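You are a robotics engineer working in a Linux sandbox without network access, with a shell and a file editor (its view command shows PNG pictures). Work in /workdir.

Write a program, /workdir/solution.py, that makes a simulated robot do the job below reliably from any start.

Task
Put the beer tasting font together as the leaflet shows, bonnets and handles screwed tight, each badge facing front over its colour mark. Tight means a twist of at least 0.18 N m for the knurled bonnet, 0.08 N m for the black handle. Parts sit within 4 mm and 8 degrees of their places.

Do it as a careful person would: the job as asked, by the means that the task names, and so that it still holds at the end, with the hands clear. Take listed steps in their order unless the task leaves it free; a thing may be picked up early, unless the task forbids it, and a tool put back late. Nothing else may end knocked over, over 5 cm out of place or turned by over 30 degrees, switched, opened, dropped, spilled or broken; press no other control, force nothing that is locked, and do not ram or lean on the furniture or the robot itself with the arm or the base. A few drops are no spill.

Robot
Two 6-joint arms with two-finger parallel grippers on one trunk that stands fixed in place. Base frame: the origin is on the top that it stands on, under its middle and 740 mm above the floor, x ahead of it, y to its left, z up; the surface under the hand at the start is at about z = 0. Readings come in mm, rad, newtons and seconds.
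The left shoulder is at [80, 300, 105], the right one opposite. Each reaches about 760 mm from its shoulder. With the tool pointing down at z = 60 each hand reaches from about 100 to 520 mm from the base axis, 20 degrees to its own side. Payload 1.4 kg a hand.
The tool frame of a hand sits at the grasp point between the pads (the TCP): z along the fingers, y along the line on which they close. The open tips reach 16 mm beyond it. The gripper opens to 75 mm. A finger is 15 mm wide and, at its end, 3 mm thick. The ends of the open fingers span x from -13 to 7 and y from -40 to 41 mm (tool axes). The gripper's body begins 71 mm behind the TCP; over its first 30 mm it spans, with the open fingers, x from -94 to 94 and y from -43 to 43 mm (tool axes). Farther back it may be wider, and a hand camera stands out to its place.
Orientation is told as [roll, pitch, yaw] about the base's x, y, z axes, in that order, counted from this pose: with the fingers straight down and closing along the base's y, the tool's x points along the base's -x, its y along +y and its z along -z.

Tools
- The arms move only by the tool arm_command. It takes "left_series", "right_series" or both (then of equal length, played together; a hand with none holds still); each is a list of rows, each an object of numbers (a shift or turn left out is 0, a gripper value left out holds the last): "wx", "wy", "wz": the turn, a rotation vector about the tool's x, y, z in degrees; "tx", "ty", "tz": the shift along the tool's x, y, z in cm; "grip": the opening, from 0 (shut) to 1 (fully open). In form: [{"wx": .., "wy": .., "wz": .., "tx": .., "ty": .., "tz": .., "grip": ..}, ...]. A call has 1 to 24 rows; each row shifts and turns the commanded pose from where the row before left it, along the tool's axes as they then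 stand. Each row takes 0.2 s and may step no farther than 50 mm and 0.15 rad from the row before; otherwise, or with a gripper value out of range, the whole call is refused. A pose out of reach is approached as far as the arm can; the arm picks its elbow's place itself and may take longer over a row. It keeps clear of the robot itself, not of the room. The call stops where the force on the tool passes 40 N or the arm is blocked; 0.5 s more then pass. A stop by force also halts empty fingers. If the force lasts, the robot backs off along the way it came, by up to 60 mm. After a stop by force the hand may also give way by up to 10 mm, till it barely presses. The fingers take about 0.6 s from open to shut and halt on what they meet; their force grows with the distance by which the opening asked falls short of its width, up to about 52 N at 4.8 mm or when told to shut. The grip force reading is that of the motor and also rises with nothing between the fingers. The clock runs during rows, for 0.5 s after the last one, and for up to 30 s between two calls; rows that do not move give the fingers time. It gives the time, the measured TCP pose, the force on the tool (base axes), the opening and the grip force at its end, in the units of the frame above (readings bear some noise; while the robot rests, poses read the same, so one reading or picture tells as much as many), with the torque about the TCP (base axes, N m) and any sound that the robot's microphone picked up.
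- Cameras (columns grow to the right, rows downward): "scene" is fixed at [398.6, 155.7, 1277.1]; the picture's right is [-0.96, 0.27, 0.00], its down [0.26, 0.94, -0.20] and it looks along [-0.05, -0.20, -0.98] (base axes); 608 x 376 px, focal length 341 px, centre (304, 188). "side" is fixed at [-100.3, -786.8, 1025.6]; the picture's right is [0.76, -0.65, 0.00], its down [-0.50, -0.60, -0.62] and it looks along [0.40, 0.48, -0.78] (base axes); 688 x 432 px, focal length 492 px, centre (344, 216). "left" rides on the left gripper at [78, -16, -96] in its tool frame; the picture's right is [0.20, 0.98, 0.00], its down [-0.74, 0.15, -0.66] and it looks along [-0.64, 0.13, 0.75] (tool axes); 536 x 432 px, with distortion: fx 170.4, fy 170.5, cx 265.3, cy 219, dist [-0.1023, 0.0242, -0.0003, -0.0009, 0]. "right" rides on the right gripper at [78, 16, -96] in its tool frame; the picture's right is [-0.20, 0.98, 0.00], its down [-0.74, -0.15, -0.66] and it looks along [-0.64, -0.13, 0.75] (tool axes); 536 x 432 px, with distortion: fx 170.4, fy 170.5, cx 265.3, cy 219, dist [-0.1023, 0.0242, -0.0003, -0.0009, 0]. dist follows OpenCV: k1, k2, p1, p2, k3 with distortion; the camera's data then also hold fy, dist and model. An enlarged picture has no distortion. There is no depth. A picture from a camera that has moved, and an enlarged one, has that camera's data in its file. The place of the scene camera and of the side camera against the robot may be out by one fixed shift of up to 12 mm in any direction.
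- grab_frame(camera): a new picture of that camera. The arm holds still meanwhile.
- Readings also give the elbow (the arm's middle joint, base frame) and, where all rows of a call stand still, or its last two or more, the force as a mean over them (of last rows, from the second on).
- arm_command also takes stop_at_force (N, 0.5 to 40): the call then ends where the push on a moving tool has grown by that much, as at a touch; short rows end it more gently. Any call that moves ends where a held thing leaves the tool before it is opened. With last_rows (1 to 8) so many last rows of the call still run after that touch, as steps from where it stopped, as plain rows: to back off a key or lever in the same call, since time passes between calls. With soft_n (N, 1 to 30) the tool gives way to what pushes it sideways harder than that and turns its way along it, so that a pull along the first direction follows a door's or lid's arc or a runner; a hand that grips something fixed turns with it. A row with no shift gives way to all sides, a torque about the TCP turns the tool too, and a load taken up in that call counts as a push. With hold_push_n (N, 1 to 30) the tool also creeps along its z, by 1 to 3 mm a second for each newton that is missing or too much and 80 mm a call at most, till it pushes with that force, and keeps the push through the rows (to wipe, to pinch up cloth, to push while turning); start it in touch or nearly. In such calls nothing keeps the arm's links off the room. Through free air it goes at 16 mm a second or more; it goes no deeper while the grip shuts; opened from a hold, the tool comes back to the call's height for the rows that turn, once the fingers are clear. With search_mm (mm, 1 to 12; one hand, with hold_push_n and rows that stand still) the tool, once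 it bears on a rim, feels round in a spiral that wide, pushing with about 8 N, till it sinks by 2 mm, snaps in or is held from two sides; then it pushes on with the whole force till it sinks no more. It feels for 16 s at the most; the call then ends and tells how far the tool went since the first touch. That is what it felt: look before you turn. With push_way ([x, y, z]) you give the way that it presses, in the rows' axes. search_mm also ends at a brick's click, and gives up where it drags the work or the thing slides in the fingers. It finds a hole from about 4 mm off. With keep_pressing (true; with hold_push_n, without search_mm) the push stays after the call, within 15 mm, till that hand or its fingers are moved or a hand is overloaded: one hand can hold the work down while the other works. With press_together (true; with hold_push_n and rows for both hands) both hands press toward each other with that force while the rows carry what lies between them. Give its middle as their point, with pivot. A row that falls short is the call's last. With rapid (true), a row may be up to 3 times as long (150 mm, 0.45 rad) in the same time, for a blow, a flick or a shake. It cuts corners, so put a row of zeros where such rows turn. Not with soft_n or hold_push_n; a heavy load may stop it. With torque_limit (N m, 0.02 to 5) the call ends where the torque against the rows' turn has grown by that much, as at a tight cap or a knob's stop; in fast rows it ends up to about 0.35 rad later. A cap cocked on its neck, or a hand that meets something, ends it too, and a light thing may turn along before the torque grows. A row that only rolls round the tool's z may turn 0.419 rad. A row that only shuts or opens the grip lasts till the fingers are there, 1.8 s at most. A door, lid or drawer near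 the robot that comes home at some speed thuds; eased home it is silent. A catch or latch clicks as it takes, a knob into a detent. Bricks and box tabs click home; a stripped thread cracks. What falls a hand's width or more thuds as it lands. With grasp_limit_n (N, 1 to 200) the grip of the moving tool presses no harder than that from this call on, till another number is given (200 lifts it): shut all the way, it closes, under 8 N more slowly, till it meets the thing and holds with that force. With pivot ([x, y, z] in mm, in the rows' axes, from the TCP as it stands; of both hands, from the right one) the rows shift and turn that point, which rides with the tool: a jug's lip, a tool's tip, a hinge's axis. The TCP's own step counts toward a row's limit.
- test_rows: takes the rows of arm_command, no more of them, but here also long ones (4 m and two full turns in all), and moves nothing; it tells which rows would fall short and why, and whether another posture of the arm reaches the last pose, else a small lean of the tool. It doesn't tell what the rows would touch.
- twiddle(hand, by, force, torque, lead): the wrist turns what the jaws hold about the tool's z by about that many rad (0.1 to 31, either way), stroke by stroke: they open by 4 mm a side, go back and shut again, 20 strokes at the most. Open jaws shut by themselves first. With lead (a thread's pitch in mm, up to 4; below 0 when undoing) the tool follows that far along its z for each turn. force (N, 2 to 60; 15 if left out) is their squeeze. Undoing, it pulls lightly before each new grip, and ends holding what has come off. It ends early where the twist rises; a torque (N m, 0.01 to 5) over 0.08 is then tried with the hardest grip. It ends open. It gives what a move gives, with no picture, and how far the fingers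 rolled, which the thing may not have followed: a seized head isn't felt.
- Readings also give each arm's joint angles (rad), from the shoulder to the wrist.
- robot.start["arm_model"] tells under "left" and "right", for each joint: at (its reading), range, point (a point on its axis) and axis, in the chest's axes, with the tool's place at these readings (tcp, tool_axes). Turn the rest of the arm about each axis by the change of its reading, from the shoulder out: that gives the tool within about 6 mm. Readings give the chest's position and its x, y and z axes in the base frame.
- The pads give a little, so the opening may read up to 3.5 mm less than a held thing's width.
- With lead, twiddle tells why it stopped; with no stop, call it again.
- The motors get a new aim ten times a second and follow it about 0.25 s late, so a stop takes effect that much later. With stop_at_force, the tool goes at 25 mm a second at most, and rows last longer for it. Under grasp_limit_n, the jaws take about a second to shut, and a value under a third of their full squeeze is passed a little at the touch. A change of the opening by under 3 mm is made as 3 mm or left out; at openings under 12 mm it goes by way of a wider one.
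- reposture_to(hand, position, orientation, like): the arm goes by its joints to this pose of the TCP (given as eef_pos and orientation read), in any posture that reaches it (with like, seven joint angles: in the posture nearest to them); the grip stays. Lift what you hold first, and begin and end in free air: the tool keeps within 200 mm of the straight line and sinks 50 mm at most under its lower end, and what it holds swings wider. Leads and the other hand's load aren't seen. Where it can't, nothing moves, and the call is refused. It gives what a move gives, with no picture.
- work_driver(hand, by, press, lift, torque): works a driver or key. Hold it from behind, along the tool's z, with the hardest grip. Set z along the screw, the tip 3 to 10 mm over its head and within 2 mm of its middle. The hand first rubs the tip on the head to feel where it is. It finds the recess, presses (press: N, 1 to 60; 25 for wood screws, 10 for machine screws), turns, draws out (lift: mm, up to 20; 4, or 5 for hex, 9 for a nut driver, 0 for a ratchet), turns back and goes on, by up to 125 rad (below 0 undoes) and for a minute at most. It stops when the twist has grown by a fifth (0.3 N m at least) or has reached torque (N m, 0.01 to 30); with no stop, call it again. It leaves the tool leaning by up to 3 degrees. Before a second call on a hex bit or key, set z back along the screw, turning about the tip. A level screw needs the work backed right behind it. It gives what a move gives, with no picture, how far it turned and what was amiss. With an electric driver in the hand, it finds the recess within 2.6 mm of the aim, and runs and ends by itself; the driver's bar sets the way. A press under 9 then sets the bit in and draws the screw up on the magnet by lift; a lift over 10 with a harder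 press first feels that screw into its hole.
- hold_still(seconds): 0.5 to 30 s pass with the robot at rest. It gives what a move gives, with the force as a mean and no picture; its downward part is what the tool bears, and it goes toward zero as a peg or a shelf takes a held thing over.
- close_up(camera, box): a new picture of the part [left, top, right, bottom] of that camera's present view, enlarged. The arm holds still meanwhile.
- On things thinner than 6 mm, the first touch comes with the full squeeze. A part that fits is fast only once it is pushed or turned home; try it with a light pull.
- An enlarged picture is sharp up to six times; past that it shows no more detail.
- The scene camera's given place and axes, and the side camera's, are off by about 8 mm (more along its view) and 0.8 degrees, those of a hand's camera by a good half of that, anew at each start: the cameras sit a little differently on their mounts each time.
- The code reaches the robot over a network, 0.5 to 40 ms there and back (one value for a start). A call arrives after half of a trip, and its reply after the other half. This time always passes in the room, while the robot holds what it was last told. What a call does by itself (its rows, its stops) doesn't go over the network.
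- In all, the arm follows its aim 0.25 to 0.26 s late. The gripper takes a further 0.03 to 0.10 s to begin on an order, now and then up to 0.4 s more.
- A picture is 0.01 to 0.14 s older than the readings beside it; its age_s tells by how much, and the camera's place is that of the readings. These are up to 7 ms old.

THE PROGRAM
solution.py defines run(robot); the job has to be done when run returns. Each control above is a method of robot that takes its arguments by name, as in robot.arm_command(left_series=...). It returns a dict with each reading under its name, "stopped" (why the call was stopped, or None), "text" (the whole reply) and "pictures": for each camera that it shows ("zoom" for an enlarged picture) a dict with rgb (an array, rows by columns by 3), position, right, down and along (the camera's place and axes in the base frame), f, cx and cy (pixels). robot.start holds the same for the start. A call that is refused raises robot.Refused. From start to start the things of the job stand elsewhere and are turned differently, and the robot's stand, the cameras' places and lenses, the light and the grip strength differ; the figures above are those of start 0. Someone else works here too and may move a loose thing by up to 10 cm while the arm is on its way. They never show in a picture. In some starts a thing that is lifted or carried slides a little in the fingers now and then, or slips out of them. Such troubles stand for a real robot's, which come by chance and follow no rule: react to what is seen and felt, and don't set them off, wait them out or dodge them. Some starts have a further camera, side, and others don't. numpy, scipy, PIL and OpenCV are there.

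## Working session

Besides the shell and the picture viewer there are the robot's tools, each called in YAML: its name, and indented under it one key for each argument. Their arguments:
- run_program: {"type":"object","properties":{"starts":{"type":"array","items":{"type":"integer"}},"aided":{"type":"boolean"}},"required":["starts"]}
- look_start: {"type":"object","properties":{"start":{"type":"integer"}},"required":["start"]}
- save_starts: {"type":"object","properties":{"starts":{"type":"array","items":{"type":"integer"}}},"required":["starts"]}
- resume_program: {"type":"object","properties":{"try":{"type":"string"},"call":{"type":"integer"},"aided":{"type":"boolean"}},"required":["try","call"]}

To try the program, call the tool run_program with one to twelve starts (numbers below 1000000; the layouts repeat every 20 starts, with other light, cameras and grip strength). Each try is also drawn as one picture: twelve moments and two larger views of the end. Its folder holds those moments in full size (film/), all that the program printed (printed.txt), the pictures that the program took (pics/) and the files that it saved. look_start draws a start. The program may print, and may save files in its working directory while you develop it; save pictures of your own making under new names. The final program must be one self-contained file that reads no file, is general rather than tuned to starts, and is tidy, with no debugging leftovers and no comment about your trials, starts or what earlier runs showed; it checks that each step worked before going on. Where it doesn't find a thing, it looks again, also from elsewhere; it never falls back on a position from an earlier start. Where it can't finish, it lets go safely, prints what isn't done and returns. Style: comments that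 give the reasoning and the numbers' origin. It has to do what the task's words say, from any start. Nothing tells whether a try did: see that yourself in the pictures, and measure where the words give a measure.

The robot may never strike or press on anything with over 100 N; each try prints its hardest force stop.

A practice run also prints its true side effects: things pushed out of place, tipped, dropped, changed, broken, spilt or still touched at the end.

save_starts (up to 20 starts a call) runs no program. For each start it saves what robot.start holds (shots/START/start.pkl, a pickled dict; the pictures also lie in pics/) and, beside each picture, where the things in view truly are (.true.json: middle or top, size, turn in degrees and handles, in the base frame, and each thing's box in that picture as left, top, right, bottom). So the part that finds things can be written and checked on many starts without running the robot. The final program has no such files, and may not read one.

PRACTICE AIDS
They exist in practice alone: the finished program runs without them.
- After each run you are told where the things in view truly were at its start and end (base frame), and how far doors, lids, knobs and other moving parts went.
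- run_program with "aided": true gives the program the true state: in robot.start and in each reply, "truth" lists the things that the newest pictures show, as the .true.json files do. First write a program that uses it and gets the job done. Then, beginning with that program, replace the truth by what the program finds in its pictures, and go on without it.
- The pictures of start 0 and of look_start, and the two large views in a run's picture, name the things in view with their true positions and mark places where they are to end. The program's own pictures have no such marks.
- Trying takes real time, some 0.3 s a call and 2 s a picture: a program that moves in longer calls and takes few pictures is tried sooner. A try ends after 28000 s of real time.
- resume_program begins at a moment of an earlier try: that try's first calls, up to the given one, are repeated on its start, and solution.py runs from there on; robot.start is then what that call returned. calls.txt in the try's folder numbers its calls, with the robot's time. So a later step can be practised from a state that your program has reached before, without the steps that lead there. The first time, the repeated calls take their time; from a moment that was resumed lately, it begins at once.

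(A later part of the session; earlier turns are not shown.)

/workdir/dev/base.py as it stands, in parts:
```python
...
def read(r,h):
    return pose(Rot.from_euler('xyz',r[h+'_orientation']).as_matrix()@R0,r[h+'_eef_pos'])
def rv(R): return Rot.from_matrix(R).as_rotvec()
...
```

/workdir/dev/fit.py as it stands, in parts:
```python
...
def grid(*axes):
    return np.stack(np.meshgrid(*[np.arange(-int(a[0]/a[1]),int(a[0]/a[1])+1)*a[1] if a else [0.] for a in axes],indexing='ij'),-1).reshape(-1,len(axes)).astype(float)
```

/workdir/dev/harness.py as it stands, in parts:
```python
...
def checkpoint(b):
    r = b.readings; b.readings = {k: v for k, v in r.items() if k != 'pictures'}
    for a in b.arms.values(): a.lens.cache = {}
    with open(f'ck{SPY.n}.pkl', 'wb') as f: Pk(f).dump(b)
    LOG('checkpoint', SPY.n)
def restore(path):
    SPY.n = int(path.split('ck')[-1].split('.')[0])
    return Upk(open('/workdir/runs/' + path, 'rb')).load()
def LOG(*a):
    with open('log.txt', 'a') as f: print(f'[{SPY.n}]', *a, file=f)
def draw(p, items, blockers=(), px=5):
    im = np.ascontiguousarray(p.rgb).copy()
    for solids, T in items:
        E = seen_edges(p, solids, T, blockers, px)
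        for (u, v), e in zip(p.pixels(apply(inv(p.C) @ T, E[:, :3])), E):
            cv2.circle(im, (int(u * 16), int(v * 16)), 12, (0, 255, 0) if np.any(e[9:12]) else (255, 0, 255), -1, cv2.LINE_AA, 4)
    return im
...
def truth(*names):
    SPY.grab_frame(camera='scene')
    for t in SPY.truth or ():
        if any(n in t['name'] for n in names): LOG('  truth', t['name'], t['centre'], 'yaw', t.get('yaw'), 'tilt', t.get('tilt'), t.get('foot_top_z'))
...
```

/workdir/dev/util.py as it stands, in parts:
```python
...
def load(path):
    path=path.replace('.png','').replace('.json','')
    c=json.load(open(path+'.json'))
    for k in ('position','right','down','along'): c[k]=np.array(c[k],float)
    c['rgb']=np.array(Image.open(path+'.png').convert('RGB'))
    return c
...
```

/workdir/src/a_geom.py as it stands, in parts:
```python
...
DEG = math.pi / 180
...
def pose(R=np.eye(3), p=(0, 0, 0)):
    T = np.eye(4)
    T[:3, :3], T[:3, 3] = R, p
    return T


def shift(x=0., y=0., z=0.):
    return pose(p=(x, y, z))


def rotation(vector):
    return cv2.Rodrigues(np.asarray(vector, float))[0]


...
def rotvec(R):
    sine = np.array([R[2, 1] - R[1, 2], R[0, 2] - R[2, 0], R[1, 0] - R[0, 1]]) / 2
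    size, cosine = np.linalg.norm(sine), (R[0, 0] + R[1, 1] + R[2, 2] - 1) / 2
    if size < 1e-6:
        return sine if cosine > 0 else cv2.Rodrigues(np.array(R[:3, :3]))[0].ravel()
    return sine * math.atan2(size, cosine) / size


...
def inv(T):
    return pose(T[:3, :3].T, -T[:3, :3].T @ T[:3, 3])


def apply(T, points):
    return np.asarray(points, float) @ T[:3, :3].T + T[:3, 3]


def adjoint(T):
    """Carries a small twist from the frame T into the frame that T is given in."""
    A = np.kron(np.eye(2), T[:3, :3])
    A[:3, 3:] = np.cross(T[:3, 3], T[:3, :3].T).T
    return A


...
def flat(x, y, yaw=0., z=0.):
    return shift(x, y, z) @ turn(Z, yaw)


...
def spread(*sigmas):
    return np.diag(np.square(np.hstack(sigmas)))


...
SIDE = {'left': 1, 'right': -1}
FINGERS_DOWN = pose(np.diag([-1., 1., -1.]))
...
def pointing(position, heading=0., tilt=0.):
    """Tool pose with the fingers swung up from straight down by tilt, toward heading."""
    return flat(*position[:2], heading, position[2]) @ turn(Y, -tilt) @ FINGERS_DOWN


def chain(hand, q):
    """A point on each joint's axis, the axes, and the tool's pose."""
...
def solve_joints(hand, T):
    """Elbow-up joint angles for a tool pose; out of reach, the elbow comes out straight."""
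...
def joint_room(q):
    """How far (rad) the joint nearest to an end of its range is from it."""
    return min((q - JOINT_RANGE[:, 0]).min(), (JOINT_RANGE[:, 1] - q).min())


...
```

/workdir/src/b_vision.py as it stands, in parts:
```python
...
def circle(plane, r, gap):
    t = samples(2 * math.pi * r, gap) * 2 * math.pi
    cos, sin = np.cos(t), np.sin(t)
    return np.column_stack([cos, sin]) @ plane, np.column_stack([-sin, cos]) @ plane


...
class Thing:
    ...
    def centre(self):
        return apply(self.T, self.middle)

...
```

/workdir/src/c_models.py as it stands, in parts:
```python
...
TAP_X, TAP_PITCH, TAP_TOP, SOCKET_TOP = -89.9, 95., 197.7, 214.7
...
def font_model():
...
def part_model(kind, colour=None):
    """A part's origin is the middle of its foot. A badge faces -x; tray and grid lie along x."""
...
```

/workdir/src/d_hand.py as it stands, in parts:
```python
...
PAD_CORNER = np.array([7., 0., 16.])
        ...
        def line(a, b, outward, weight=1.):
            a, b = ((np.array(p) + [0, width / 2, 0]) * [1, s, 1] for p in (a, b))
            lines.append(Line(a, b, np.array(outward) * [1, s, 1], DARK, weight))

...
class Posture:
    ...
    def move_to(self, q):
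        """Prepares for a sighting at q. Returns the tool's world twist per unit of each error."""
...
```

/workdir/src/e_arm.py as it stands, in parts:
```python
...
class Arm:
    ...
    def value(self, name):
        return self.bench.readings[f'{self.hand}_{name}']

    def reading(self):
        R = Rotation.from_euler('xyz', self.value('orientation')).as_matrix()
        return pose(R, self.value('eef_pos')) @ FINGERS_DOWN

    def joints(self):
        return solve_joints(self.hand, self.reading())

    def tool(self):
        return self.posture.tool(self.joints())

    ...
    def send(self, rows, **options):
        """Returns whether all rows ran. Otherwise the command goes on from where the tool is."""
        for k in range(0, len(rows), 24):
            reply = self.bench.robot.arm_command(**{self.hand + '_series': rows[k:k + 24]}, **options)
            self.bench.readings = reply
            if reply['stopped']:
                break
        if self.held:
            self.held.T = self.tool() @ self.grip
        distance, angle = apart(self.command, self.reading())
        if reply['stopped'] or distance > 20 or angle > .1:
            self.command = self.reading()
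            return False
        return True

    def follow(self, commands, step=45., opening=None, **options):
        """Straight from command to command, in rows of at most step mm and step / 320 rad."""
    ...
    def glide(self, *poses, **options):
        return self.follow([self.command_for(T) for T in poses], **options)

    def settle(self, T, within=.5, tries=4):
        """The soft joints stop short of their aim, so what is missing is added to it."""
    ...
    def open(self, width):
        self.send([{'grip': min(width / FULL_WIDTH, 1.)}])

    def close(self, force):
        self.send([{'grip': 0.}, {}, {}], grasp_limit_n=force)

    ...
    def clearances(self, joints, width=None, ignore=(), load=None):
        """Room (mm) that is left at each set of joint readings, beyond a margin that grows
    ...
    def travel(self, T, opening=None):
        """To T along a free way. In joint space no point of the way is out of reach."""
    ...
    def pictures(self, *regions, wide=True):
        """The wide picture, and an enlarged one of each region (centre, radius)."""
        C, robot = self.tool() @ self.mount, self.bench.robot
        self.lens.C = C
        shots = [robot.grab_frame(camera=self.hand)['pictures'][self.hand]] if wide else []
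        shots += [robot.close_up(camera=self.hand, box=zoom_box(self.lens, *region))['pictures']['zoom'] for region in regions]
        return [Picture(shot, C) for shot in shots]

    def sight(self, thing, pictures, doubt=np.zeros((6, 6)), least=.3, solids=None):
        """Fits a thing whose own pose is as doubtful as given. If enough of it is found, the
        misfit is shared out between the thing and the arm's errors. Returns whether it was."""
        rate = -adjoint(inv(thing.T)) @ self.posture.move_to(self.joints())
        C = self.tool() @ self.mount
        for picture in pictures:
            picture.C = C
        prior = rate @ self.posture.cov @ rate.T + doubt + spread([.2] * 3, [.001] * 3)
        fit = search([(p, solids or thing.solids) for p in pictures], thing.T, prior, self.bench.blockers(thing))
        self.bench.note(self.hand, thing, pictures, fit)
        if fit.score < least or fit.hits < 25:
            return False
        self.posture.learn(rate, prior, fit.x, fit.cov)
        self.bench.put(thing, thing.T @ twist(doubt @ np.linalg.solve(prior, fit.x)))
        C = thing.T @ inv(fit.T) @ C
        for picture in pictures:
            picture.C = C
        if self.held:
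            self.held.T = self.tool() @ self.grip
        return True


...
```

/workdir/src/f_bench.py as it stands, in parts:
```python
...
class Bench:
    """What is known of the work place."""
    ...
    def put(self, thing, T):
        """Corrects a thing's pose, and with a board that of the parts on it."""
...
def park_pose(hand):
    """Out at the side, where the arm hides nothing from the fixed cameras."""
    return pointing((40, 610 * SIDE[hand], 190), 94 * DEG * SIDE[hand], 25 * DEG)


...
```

View /tmp/a.png

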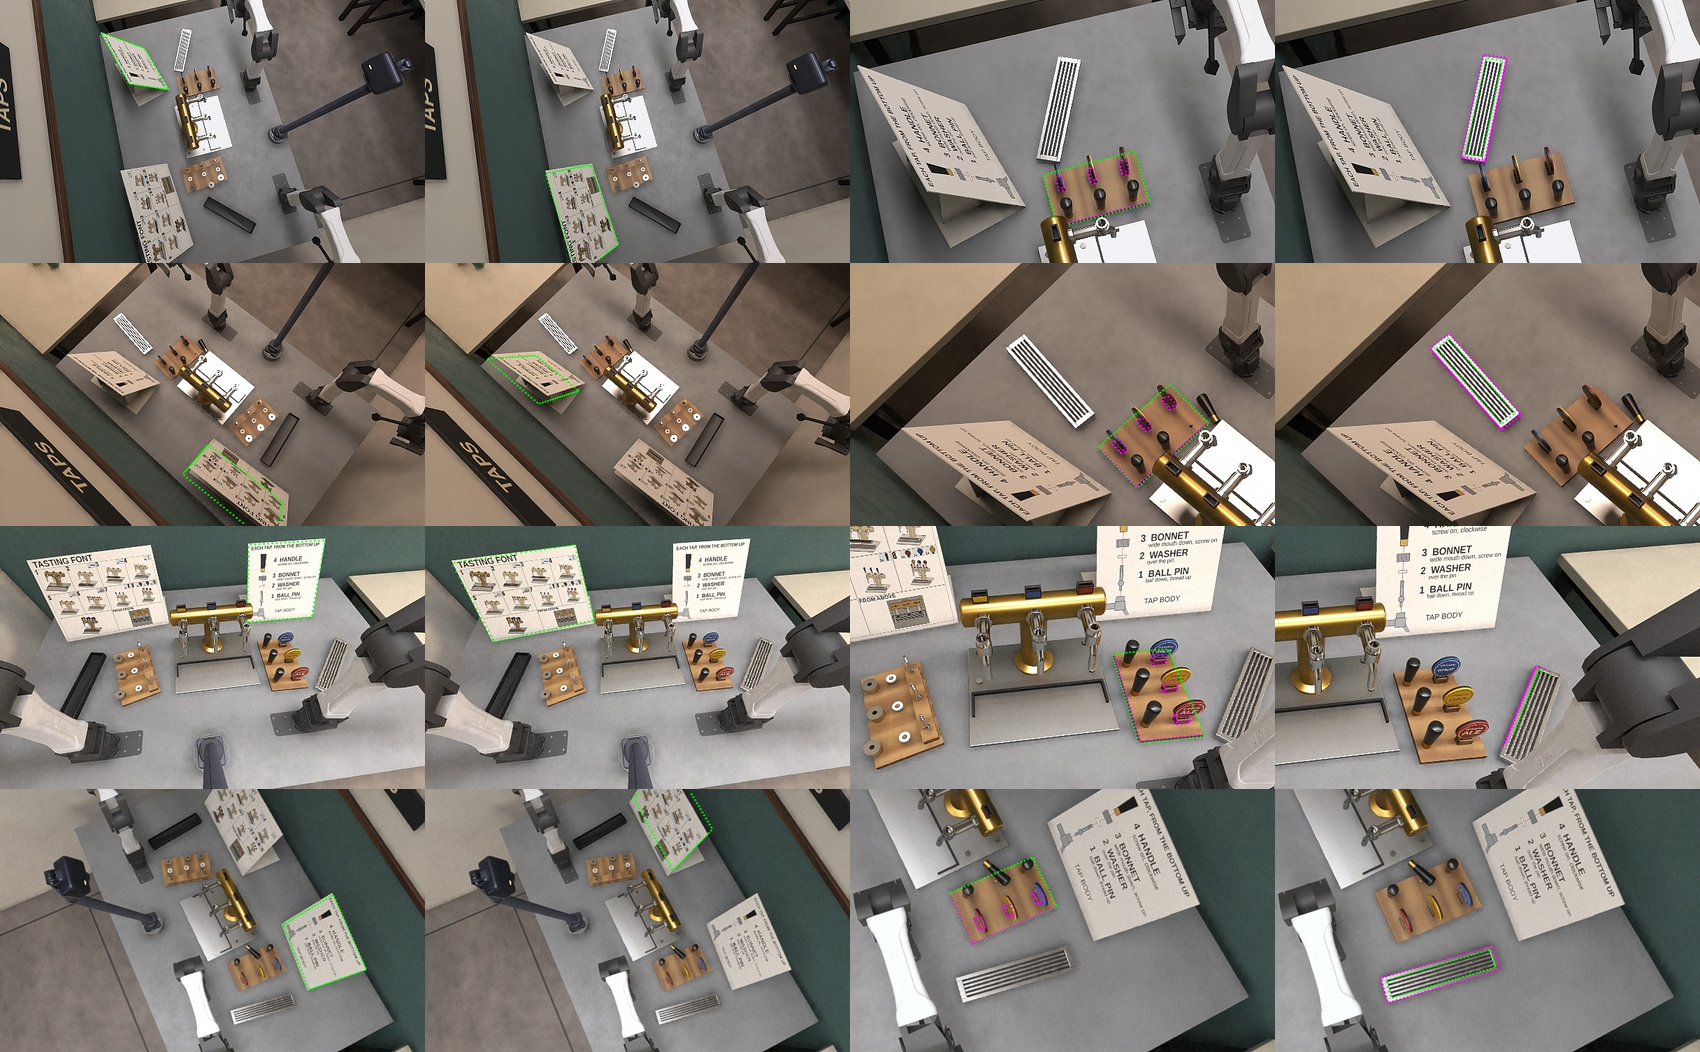

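```bash
cd /workdir; cat > dev/off.py <<'E'
exec(open('/workdir/dev/pre2.py').read())
FONTS=[(442,-125),(427,-139),(408,-250),(421,-143),(438,-167),(468,-143),(378,-94),(365,-88),(436,-45),(409,-162),(396,-79),(387,-67),(448,-147),(439,-55),(460,-140),(452,-12),(440,-55),(429,-142),(335,-81),(430,-118)]
class Rb: pass
def fake(k):
    r=Rb();r.start=pickle.load(open(f'/workdir/shots/{k}/start.pkl','rb'));b=Bench(r);b.readings=dict(r.start)
    for h in SIDE: setp(b,h,park_pose(h))
    b.font=font_model();b.put(b.font,flat(*FONTS[k]));return b
def setp(b,h,T):
    b.readings[h+'_eef_pos']=T[:3,3];b.readings[h+'_orientation']=Rotation.from_matrix((T@FINGERS_DOWN)[:3,:3]).as_euler('xyz');b.arms[h].command=T
class Upk(pickle.Unpickler):
    def persistent_load(s,k): return None if k=='robot' else globals()[k]
def ld(p): return Upk(open(p,'rb')).load()
E
cat > /tmp/t.py <<'E'
exec(open('dev/off.py').read())
def corner_pose(p,h,t):
    T=pointing((0,0,0),h,t);T[:3,3]=p-T[:3,:3]@PAD_CORNER;return T
H=np.arange(-120,121,5)
for kind,z,w in (('bonnet',190,42),('handle',275,37)):
  for k in (0,2,5,7,15,18):
    b=fake(k);s=f'{kind} {k} {FONTS[k]}'
    ps=[]
    for y in (95,0,-95):
        p=part_model('pin' if kind=='bonnet' else 'handle');b.put(p,b.font.T@shift(TAP_X,y,172 if kind=='bonnet' else 222));ps.append(p)
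    print(s)
    for hand in SIDE:
        a=b.arms[hand];s='   '+hand[0]
        for y,p in zip((95,0,-95),ps):
            s+=' |'
            for t in (30,40,50,60):
                qs=[a.posture.joints(corner_pose(apply(b.font.T,(TAP_X,y,z)),h*DEG,t*DEG)) for h in H]
                ok=(np.array([joint_room(q) for q in qs])>.1)&(a.clearances(qs,w,ignore=[p])>1)
                runs=[list(g) for v,g in itertools.groupby(range(len(H)),lambda i:ok[i]) if v]
                r=max(runs,key=len) if runs else None
                s+=f' {H[r[0]]:4d}..{H[r[-1]]:<4d}' if r else '     -     '
        print(s)
E
python /tmp/t.py
```

```text
bonnet 0 (442, -125)
   l |  -90..-5   -105..10   -110..15   -115..15   |     -       -90..-25  -105..-60   -50..5    |     -          -       -70..-60   -50..-20 
   r |  -10..85    -20..105   -20..50    -25..50   |  -25..85    -30..95    -35..50    -35..50   |  -45..75    -45..75    -45..80    -45..75  
bonnet 2 (408, -250)
   l |     -       -90..-30  -110..-10  -120..-5   |     -          -          -       -50..-30  |     -          -          -          -     
   r |  -30..85    -30..90    -30..50    -30..50   |  -45..65    -50..70    -45..50    -45..50   |  -65..45    -70..50    -50..50    -50..45  
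bonnet 5 (468, -143)
   l |  -80..-15  -100..5    -105..10   -110..15   |     -          -       -95..-60   -50..0    |     -          -          -       -50..-30 
   r |  -10..85    -20..100   -25..50    -25..50   |  -30..85    -35..90    -40..50    -40..50   |  -45..70    -50..75    -50..75    -50..75  
bonnet 7 (365, -88)
   l | -110..0    -115..10   -120..10   -120..10   |  -85..-20  -115..-5   -110..-60   -50..5    |     -       -90..-40   -50..-20   -50..-15 
   r |    0..85     -5..115   -10..50    -10..50   |  -15..85    -15..105   -20..50    -15..50   |  -25..85    -30..85    -25..85    -25..80  
bonnet 15 (452, -12)
   l |  -90..20   -100..25   -100..30   -100..30   |  -90..0    -105..10    -50..15    -50..20   |     -       -90..-15   -50..0     -50..5   
   r |   50..55      5..100    -5..50    -10..50   |   -5..85    -15..105   -20..50    -20..50   |  -25..90    -30..95    -30..95    -30..95  
bonnet 18 (335, -81)
   l | -115..0    -120..5    -120..5    -120..-5   |  -85..-15  -115..-5   -110..-60   -50..-25  |     -      -105..-35   -90..-60   -50..-40 
   r |    5..85     -5..115    -5..50     10..50   |  -10..85    -10..110   -10..50    -10..50   |  -15..85    -20..85    -15..85    -15..80  
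handle 0 (442, -125)
   l |     -       -70..-25   -95..-5   -105..5    |     -          -       -70..-40   -95..-15  |     -          -          -          -     
   r |     -        10..75     -5..85    -10..85   |     -        -5..70    -15..80    -20..85   |     -       -20..50    -30..60    -35..65  
handle 2 (408, -250)
   l |     -          -       -70..-50  -100..-20  |     -          -          -          -      |     -          -          -          -     
   r |     -        -5..65    -15..75    -20..80   |     -       -20..40    -30..50    -35..55   |     -       -40..20    -50..30    -55..35  
handle 5 (468, -143)
   l |     -          -       -85..-10  -100..5    |     -          -          -       -85..-20  |     -          -          -          -     
   r |     -         5..70    -10..85    -15..85   |     -       -10..65    -20..75    -25..80   |     -       -25..50    -35..60    -40..65  
handle 7 (365, -88)
   l |     -       -90..-20  -100..-5   -110..0    |     -       -85..-40   -90..-15  -115..-5   |     -          -          -       -85..-30 
   r |     -        20..90      5..85      0..85   |     -        10..80      0..85     -5..90   |     -         0..55    -10..65    -15..70  
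handle 15 (452, -12)
   l |     -       -70..0     -85..15    -90..20   |     -       -70..-20   -90..0    -100..10   |     -          -       -75..-30   -85..-10 
   r |     -          -        20..85      5..85   |     -        15..75     -5..85    -10..90   |     -        -5..70    -15..80    -20..85  
handle 18 (335, -81)
   l |     -       -95..-20  -105..-10  -110..-5   |     -       -95..-35   -85..-20   -90..-25  |     -          -       -85..-50   -85..-40 
   r |     -        25..95     10..85     10..85   |     -        15..85      5..85      0..100  |     -        10..55      0..65      0..70  
```

```bash
cd /workdir; python - <<'E'
s=open('/workdir/src/e_arm.py').read()
s=s.replace('''        rate = -adjoint(inv(thing.T)) @ self.posture.move_to(self.joints())
''','''        rate = -adjoint(inv(thing.T)) @ self.posture.move_to(self.joints()) * (thing is not self.held)
''')
s=s.replace('''        if self.held:
            self.held.T = self.tool() @ self.grip
        return True
''','''        for arm in self.bench.arms.values():
            if arm.held is thing:
                arm.grip = inv(arm.tool()) @ thing.T
            elif arm.held:
                arm.held.T = arm.tool() @ arm.grip
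        return True
''')
open('/workdir/src/e_arm.py','w').write(s)
E
cat > dev/x.py <<'E'
def corner_pose(p,h,t):
    T=pointing((0,0,0),h,t);T[:3,3]=p-T[:3,:3]@PAD_CORNER;return T
def up(T,d): return shift(z=d)@T
def state(a,msg=''):
    d=a.command@inv(a.reading())
    LOG(msg,a.hand,'read-cmd',a.reading()[:3,3]-a.command[:3,3],-rotvec(d)/DEG,'F',a.value('force'),'T',a.value('wrist_torque'),'w',a.value('gripper_width'),a.value('grip_force'))
def shot(a,name,c,r,items=()):
    p=a.pictures((c,r),wide=False)[0]
    im=draw(p,[(t.solids,t.T) for t in items],[],9)[::-1,::-1]
    cv2.imwrite(f's{SPY.n:03d}_{name}.jpg',im[...,::-1],[1,92]);return p
def see_font(a,c=None,r=70):
    f=a.bench.font
    return a.sight(f,a.pictures((f.centre()+[0,0,50] if c is None else c,160 if c is None else r)))
def rel(b,t): 
    T=inv(b.font.T)@t.T;return T[:3,3].round(2),(T[:2,2]/DEG).round(1)
def parts(b,kind): return [t for t in b.things if getattr(t,'kind',0)==kind]
PART=spread(1.5,1.5,1,.01,.01,1e-4)
def take(a,part,hc,h,t,w,force,doubt=PART):
    b=a.bench
    G=lambda:corner_pose(apply(part.T,(0,0,hc)),h*DEG,t*DEG)
    hov=max(35,part.height-hc+12)
    a.travel(up(G(),hov),opening=w)
    ps=a.pictures((part.board.centre(),130),(part.centre(),40))
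    a.sight(part.board,ps[:2],spread(3,3,.5,.002,.002,.01) if not hasattr(part.board,'fine') else np.zeros((6,6)));part.board.fine=1
    a.sight(part,ps[2:],doubt)
    a.glide(up(G(),hov));a.glide(G(),step=12);state(a,'down');LOG('settle',a.settle(G()));state(a)
    a.sight(part,a.pictures((part.centre(),40),wide=False),PART*.1)
    LOG('settle',a.settle(G()));state(a)
    a.close(force);state(a,'closed')
    a.held,a.grip=part,inv(a.tool())@part.T;LOG('grip',a.grip[:3,3])
    a.follow([up(a.command,35)],step=8);state(a,'lifted')
    a.sight(part,a.pictures((part.centre(),40),wide=False),spread(1,1,1,.03,.03,1e-4));LOG('grip',a.grip[:3,3],a.grip[:3,2])
def held_at(a,foot,h):
    # tool pose that puts the held part upright at foot, hand heading h
    d=a.grip[:3,2];t=math.atan2(-d[0],-d[2]);T=pointing((0,0,0),h*DEG,t)
    ax=T[:3,:3]@d;T=pose(rotation(np.cross(ax,Z)))@T
    T[:3,3]=foot-T[:3,:3]@a.grip[:3,3];return T
E
cat > dev/e9.py <<'E'
def experiment(robot):
    b=restore('011_start0/ck34.pkl');L,R=b.arms['left'],b.arms['right']
    tap=apply(b.font.T,(TAP_X,95,TAP_TOP))
    L.travel(corner_pose(tap+[-30,50,50],-45*DEG,45*DEG));see_font(L)
    R.travel(corner_pose(tap+[-90,-60,35],40*DEG,50*DEG));see_font(R);see_font(R,tap)
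    pin=parts(b,'pin')[0]
    take(L,pin,40,-30,45,30,20)
    checkpoint(b)
    L.travel(held_at(L,tap+30*Z,-45));see_font(L,tap)
    L.glide(held_at(L,tap+6*Z,-45),step=10);state(L);LOG('settle',L.settle(held_at(L,tap+6*Z,-45)))
    see_font(L,tap,50);LOG('pin',rel(b,pin))
    shot(L,'L',tap+20*Z,50,[pin]);shot(R,'R',tap+20*Z,50,[pin])
    R.sight(pin,R.pictures((pin.centre(),45),wide=False),spread(1,1,1,.03,.03,1e-4));LOG('pin',rel(b,pin))
    LOG('settle',L.settle(held_at(L,tap+6*Z,-45)))
    checkpoint(b)
    for z in (-4,-12,-18,-22,-26,-30):
        L.glide(held_at(L,tap+z*Z,-45),step=3);state(L,z);LOG(rel(b,pin));shot(R,'R',tap+20*Z,50,[pin])
    truth('pin')
    L.open(30);L.held=None;shot(R,'R',tap+20*Z,50,[pin]);truth('pin')
    L.follow([up(L.command,45)],step=10);shot(R,'R',tap+20*Z,50);checkpoint(b)
E
./mk dev/x.py dev/e9.py
```

```text
(no output)
```

resume_program:
  try: "011_start0"
  call: 34
  aided: true

```text
start 0: the program ran to its end; ended at 129 s after 62 calls; force stops 0; side effects: none; picture: runs/012_start0/film.png
truly, at the start (base frame, mm): ball pin middle [359.0, 50.0, 43.0], turned -86.0 degrees; nylon washer middle [357.0, 95.0, 21.0], turned -86.0 degrees; yellow beer badge middle [338.0, -428.0, 48.0], turned -89.0 degrees; ball pin middle [434.0, 55.0, 43.0], turned -86.0 degrees; nylon washer middle [432.0, 100.0, 21.0], turned -86.0 degrees; blue beer badge middle [413.0, -427.0, 48.0], turned -89.0 degrees; ball pin middle [509.0, 60.0, 43.0], turned -86.0 degrees; nylon washer middle [506.0, 105.0, 21.0], turned -86.0 degrees; red beer badge middle [263.0, -429.0, 48.0], turned -89.0 degrees; narrow drip tray middle [361.0, 325.0, 11.0], turned 136.0 degrees; drip grid middle [372.0, -618.0, 7.0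], turned -114.0 degrees; knurled bonnet middle [354.0, 139.0, 18.0], turned -86.0 degrees; black handle middle [262.0, -356.0, 48.0], turned -89.0 degrees; knurled bonnet middle [411.0, 161.0, 18.0], turned -167.0 degrees; black handle middle [337.0, -355.0, 48.0], turned -89.0 degrees; knurled bonnet middle [504.0, 149.0, 18.0], turned -86.0 degrees
truly, at the end (base frame, mm): ball pin middle [355.0, -55.0, 205.0], turned -101.0 degrees; nylon washer middle [357.0, 95.0, 21.0], turned -86.0 degrees; yellow beer badge middle [338.0, -428.0, 48.0], turned -89.0 degrees; ball pin middle [434.0, 55.0, 43.0], turned -86.0 degrees; nylon washer middle [432.0, 100.0, 21.0], turned -86.0 degrees; blue beer badge middle [413.0, -427.0, 48.0], turned -89.0 degrees; ball pin middle [509.0, 60.0, 43.0], turned -86.0 degrees; nylon washer middle [506.0, 105.0, 21.0], turned -86.0 degrees; red beer badge middle [263.0, -429.0, 48.0], turned -89.0 degrees; narrow drip tray middle [361.0, 325.0, 11.0], turned 136.0 degrees; drip grid middle [372.0, -618.0, 7.0], turned -114.0 degrees; knurled bonnet middle [354.0, 139.0, 18.0], turned -86.0 degrees; black handle middle [262.0, -356.0, 48.0], turned -89.0 degrees; knurled bonnet middle [411.0, 161.0, 18.0], turned -167.0 degrees; black handle middle [337.0, -355.0, 48.0], turned -89.0 degrees; knurled bonnet middle [504.0, 149.0, 18.0], turned -86.0 degrees
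```

```bash
cd /workdir; cat > v <<'E'
#!/usr/bin/env python3
import sys,glob
sys.path.insert(0,'/workdir/dev')
from PIL import Image,ImageDraw
import os
cols=int(sys.argv[1]);sc=float(sys.argv[2]);fs=sys.argv[3:]
ims=[]
for f in fs:
    i=Image.open(f).convert('RGB')
    if i.width>1000 and 'film' not in f: i=i.crop((i.width-536,0,i.width,i.height))
    if f.endswith('.png') and i.size==(536,432): i=i.rotate(180)
    i=i.resize((int(i.width*sc),int(i.height*sc)),Image.LANCZOS);ImageDraw.Draw(i).text((2,2),os.path.basename(f),fill=(255,255,0));ims.append(i)
w=max(i.width for i in ims);h=max(i.height for i in ims)
W=Image.new('RGB',(w*min(cols,len(ims)),h*((len(ims)+cols-1)//cols)))
for k,i in enumerate(ims): W.paste(i,(k%cols*w,k//cols*h))
W.save('/tmp/a.png')
E
chmod +x v; cd runs/012_start0; cut -c1-170 log.txt; ../../v 4 .8 fits/00[4-8]*.jpg s*.jpg
```

```text
[38] fit 1 left font 0.73 585 x [ -3.54 -26.16  13.18] [-3.76  1.26  1.78] sd [0.19 0.39 0.28]
[42] fit 2 right font 0.77 561 x [ 5.3  -7.26  8.04] [ 1.79 -0.7  -2.26] sd [0.28 0.25 0.21]
[44] fit 3 right font 0.71 398 x [ 0.06 -0.27 -0.27] [ 0.01  0.05 -0.03] sd [0.31 0.31 0.18]
[48] fit 4 left parts board 0.77 315 x [-4.5   1.79 -0.85] [0.09 0.07 0.05] sd [0.23 0.13 0.22]
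[48] fit 5 left pin 0.71 91 x [-0.26  0.21 -0.03] [ 0.1  -0.02 -0.  ] sd [0.92 0.53 0.65]
[50] down left read-cmd [0.51 1.38 3.59] [-0.48 -0.17  0.07] F [0.2, -0.1, 1.9] T [0.05, 0.07, -0.05] w 30.3 0.1
[54] settle 1.0644768839996146
[54]  left read-cmd [ 0.35  0.95 -1.76] [0.32 0.02 0.08] F [-0.4, 0.2, -1.0] T [-0.01, 0.0, 0.02] w 30.3 0.2
[55] fit 6 left pin 0.66 89 x [-0.24 -0.63 -0.48] [ 0.04  0.03 -0.  ] sd [0.96 0.51 0.36]
[58] settle 0.2160732089320883
[58]  left read-cmd [ 0.61  0.78 -1.75] [-0.08  0.36  0.03] F [-0.5, 1.5, -0.8] T [0.02, -0.02, -0.03] w 30.3 0.1
[59] closed left read-cmd [ 0.51  0.48 -1.35] [0.06 0.3  0.09] F [-0.2, 2.1, 0.0] T [-0.02, 0.0, -0.04] w 6.5 40.2
[59] grip [35.45  0.22 44.54]
[60] lifted left read-cmd [ 0.11  1.38 -4.05] [0.36 0.48 0.01] F [0.3, 0.3, -1.9] T [-0.07, -0.08, 0.03] w 6.5 40.8
[61] fit 7 left pin 0.59 57 x [-0.04 -0.07 -0.41] [ 0.23 -0.14  0.  ] sd [0.83 0.52 0.44]
[61] grip [35.72  0.14 44.82] [-0.71 -0.01 -0.71]
[61] checkpoint 61
[64] fit 8 left font 0.71 632 x [-2.35 -2.15 -1.36] [-0.1   0.19 -0.23] sd [0.18 0.3  0.19]
[65]  left read-cmd [ 0.44  0.67 -2.82] [0.65 0.42 0.49] F [4.8, -6.1, 6.3] T [0.08, 0.01, 0.07] w 6.5 40.2
[69] settle 1.647978111321624
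[71] fit 9 left font 0.68 661 x [0.78 0.29 0.01] [-0.05 -0.02  0.06] sd [0.22 0.27 0.14]
[71] pin (array([-91.02,  93.45, 204.98]), array([0.1, 0.3]))
[74] fit 10 right pin 0.71 55 x [0.04 0.06 0.14] [-0.33 -0.27 -0.  ] sd [0.83 0.82 0.48]
[74] pin (array([-90.99,  93.49, 205.11]), array([-0.1,  0.6]))
[78] settle 1.5633913880739398
[78] checkpoint 78
[79] -4 left read-cmd [ 0.77  0.53 -1.49] [0.28 0.34 0.24] F [1.6, -1.9, 1.2] T [0.06, 0.01, 0.03] w 6.5 40.3
[79] (array([-89.48,  95.87, 192.24]), array([ 0.3, -0.3]))
[81] -12 left read-cmd [ 1.1   0.58 -3.16] [0.25 0.44 0.15] F [4.4, -5.7, 4.1] T [0.08, 0.06, 0.01] w 6.5 40.5
[81] (array([-89.26,  95.91, 182.56]), array([ 0.4, -0.2]))
[83] -18 left read-cmd [1.12 1.29 1.4 ] [ 0.09 -0.02  0.09] F [0.0, -1.8, 0.9] T [-0.05, -0.06, 0.1] w 6.5 39.7
[83] (array([-88.81,  96.35, 181.14]), array([-0. , -0.1]))
[85] -22 left read-cmd [0.64 1.36 5.17] [-0.26 -0.32  0.06] F [1.5, -1.0, 4.1] T [0.07, 0.05, 0.04] w 6.5 40.4
[85] (array([-88.98,  95.99, 180.9 ]), array([-0.3,  0.3]))
[87] -26 left read-cmd [-0.45  1.53  5.44] [-0.36 -0.39 -0.09] F [-0.1, -1.0, 1.9] T [0.07, 0.02, 0.04] w 6.5 40.4
[87] (array([-90.  ,  96.03, 177.15]), array([-0.4,  0.4]))
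[89] -30 left read-cmd [0.77 1.1  3.71] [-0.19 -0.23  0.06] F [0.1, -0.7, 1.9] T [0.03, 0.03, 0.01] w 6.5 40.0
[89] (array([-88.94,  95.83, 171.44]), array([-0.2,  0.2]))
[91]   truth ball pin [355.0, -55.0, 205.0] yaw -101.0 tilt 0 [172.0, 238.0]
[91]   truth ball pin [434.0, 55.0, 43.0] yaw -86.0 tilt 0 [10.0, 76.0]
[91]   truth ball pin [509.0, 60.0, 43.0] yaw -86.0 tilt 0 [10.0, 76.0]
[94]   truth ball pin [355.0, -55.0, 205.0] yaw -101.0 tilt 0 [172.0, 238.0]
[94]   truth ball pin [434.0, 55.0, 43.0] yaw -86.0 tilt 0 [10.0, 76.0]
[94]   truth ball pin [509.0, 60.0, 43.0] yaw -86.0 tilt 0 [10.0, 76.0]
[96] checkpoint 96
```

View /tmp/a.png

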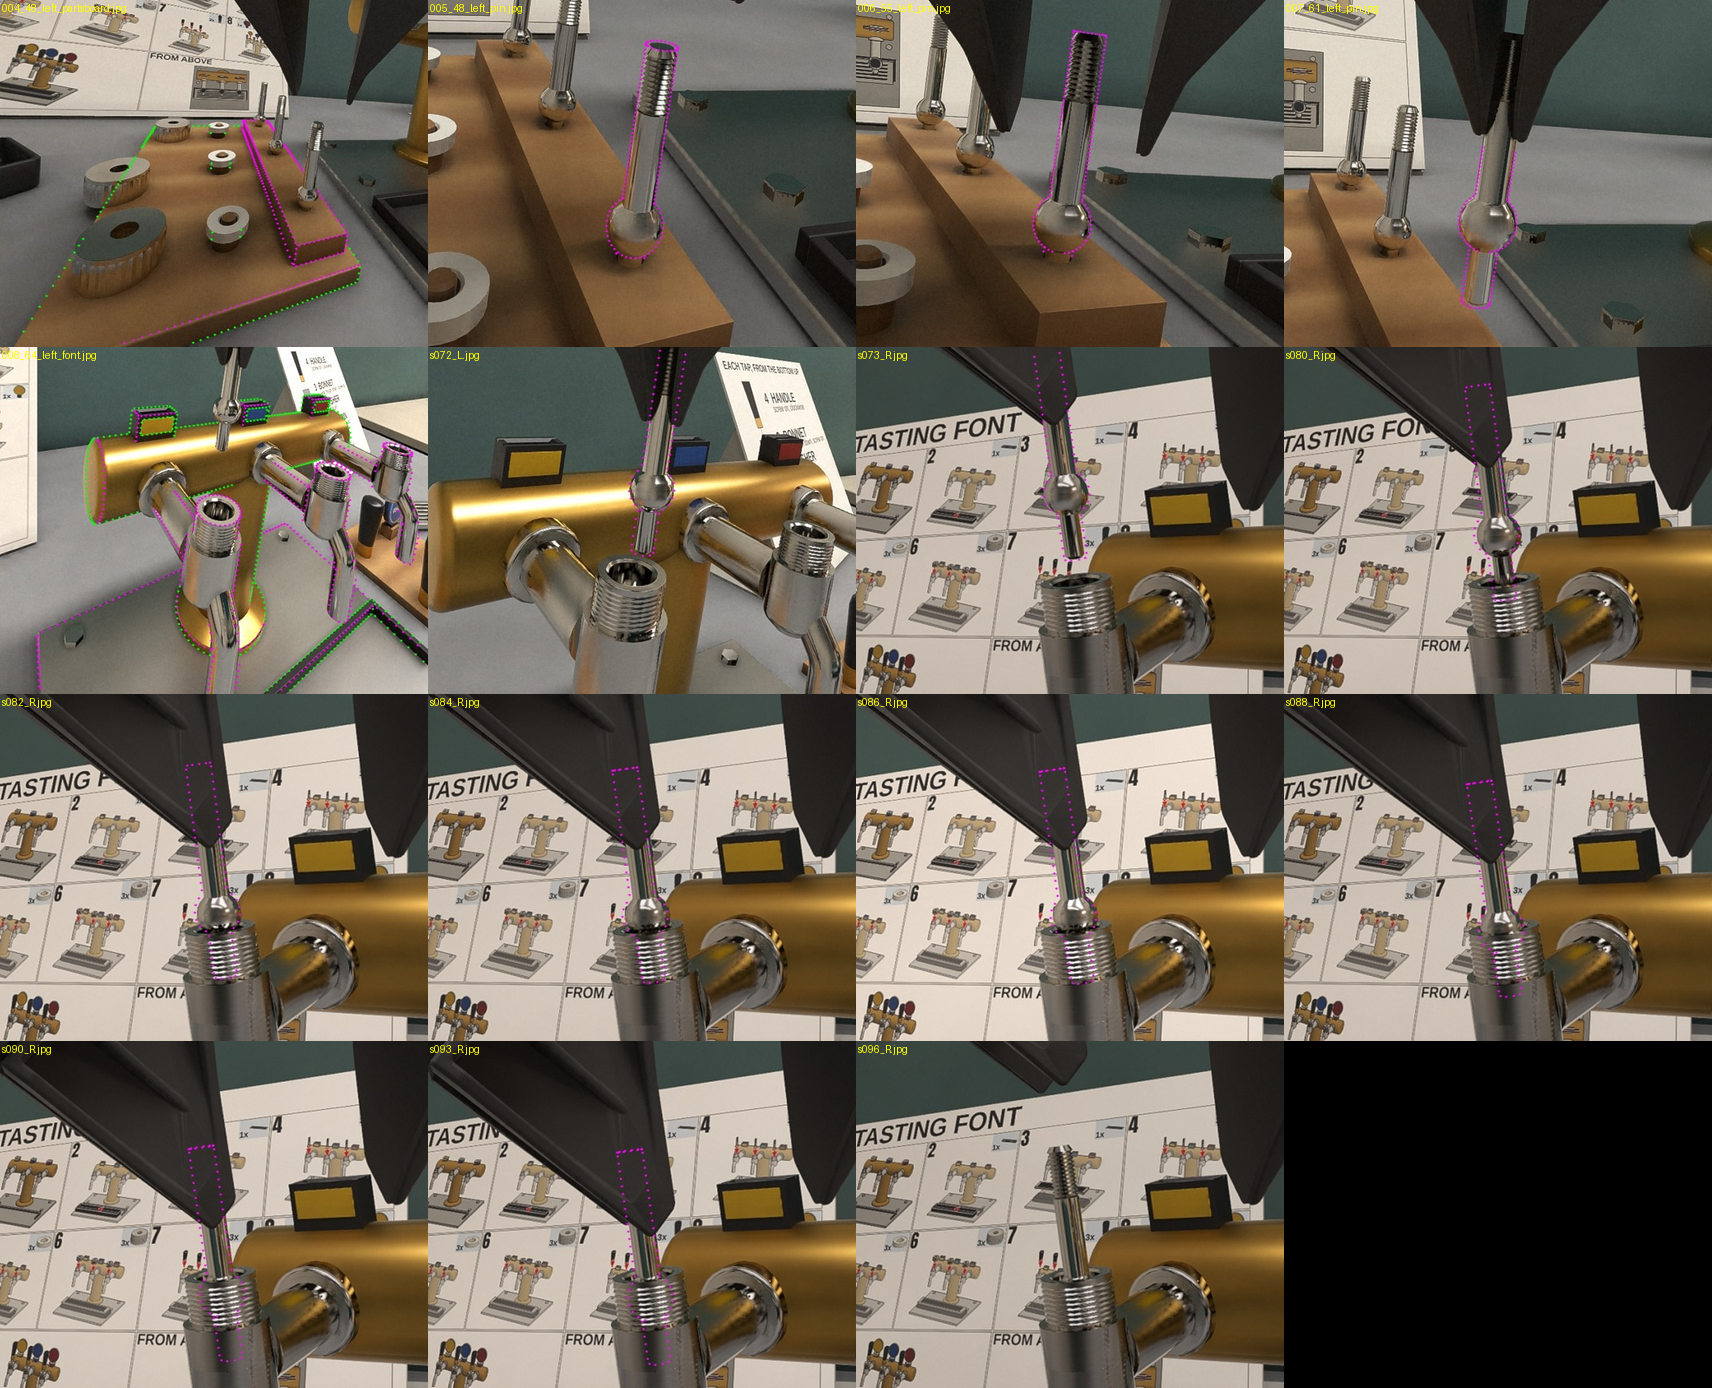

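```bash
cd /workdir; cat > dev/e10.py <<'E'
def experiment(robot):
    b=restore('012_start0/ck96.pkl');L,R=b.arms['left'],b.arms['right']
    L.follow([up(L.command,30)],step=10)
    D=[]
    for a in (L,):
        q0=solve_joints(a.hand,a.command)
        def go(d,wait=0):
            a.follow([chain(a.hand,q0+d)[2]])
            if wait: b.readings=robot.hold_still(seconds=wait)
            D.append((d,a.joints()-q0,np.delete(a.value('joint angles'),2)-q0,a.value('force')))
        s=np.array([1,-1,1,-1,1,1])*.001
        for v in [20,22,24,26,26,24,21,18,15,12,9,6,3,0,-3,-6,-9,-12,-15,-18,-12,-6,0,6,12,18,-20,20,-20]: go(s*v)
        go(s*-20,3);go(s*20,3)
        rng=np.random.default_rng(0)
        for k in range(30): go(rng.normal(0,.012,6))
    pickle.dump(D,open('servo.pkl','wb'))
E
./mk dev/x.py dev/e10.py
```

```text
(no output)
```

resume_program:
  try: "012_start0"
  call: 96

```text
start 0: the program ran to its end; ended at 182 s after 64 calls; force stops 0; side effects: none; picture: runs/013_start0/film.png
truly, at the start (base frame, mm): ball pin middle [359.0, 50.0, 43.0], turned -86.0 degrees; nylon washer middle [357.0, 95.0, 21.0], turned -86.0 degrees; yellow beer badge middle [338.0, -428.0, 48.0], turned -89.0 degrees; ball pin middle [434.0, 55.0, 43.0], turned -86.0 degrees; nylon washer middle [432.0, 100.0, 21.0], turned -86.0 degrees; blue beer badge middle [413.0, -427.0, 48.0], turned -89.0 degrees; ball pin middle [509.0, 60.0, 43.0], turned -86.0 degrees; nylon washer middle [506.0, 105.0, 21.0], turned -86.0 degrees; red beer badge middle [263.0, -429.0, 48.0], turned -89.0 degrees; narrow drip tray middle [361.0, 325.0, 11.0], turned 136.0 degrees; drip grid middle [372.0, -618.0, 7.0], turned -114.0 degrees; knurled bonnet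 middle [354.0, 139.0, 18.0], turned -86.0 degrees; black handle middle [262.0, -356.0, 48.0], turned -89.0 degrees; knurled bonnet middle [411.0, 161.0, 18.0], turned -167.0 degrees; black handle middle [337.0, -355.0, 48.0], turned -89.0 degrees; knurled bonnet middle [504.0, 149.0, 18.0], turned -86.0 degrees
truly, at the end (base frame, mm): ball pin middle [355.0, -55.0, 205.0], turned -101.0 degrees; nylon washer middle [357.0, 95.0, 21.0], turned -86.0 degrees; yellow beer badge middle [338.0, -428.0, 48.0], turned -89.0 degrees; ball pin middle [434.0, 55.0, 43.0], turned -86.0 degrees; nylon washer middle [432.0, 100.0, 21.0], turned -86.0 degrees; blue beer badge middle [413.0, -427.0, 48.0], turned -89.0 degrees; red beer badge middle [263.0, -429.0, 48.0], turned -89.0 degrees; narrow drip tray middle [361.0, 325.0, 11.0], turned 136.0 degrees; drip grid middle [372.0, -618.0, 7.0], turned -114.0 degrees; knurled bonnet middle [354.0, 139.0, 18.0], turned -86.0 degrees; black handle middle [262.0, -356.0, 48.0], turned -89.0 degrees; knurled bonnet middle [411.0, 161.0, 18.0], turned -167.0 degrees; black handle middle [337.0, -355.0, 48.0], turned -89.0 degrees; knurled bonnet middle [504.0, 149.0, 18.0], turned -86.0 degrees; black handle middle [412.0, -354.0, 48.0], turned -89.0 degrees; parts board middle [432.0, 100.0, 13.0], turned -86.0 degrees
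```

```bash
cd /workdir; cat > /tmp/t.py <<'E'
exec(open('dev/off.py').read())
D=pickle.load(open('runs/013_start0/servo.pkl','rb'))
c=np.array([d[0] for d in D])*1e3;q=np.array([d[1] for d in D])*1e3;j=np.array([d[2] for d in D])*1e3
try:
    import matplotlib;matplotlib.use('Agg');import matplotlib.pyplot as plt
    f,ax=plt.subplots(6,1,figsize=(14,11))
    for k in range(6): ax[k].plot(c[:,k],'k.-',q[:,k],'r.-',j[:,k],'g.');ax[k].grid()
    plt.tight_layout();plt.savefig('/tmp/a.png')
except Exception as e:
    print(e)
    im=np.full((1080,1400,3),255,np.uint8)
    for k in range(6):
        for v in (-20,-10,0,10,20): cv2.line(im,(0,int(90+180*k-3*v)),(1400,int(90+180*k-3*v)),(220,220,220))
        for a,col in ((c,(0,0,0)),(q,(0,0,255))):
            P=np.column_stack([20+22*np.arange(len(a)),90+180*k-3*a[:,k]]).astype(np.int32);cv2.polylines(im,[P],False,col,1,cv2.LINE_AA)
            for p in P: cv2.circle(im,tuple(map(int,p)),2,col,-1)
    cv2.imwrite('/tmp/a.png',im)
E
python /tmp/t.py
```

```text
No module named 'matplotlib'
```

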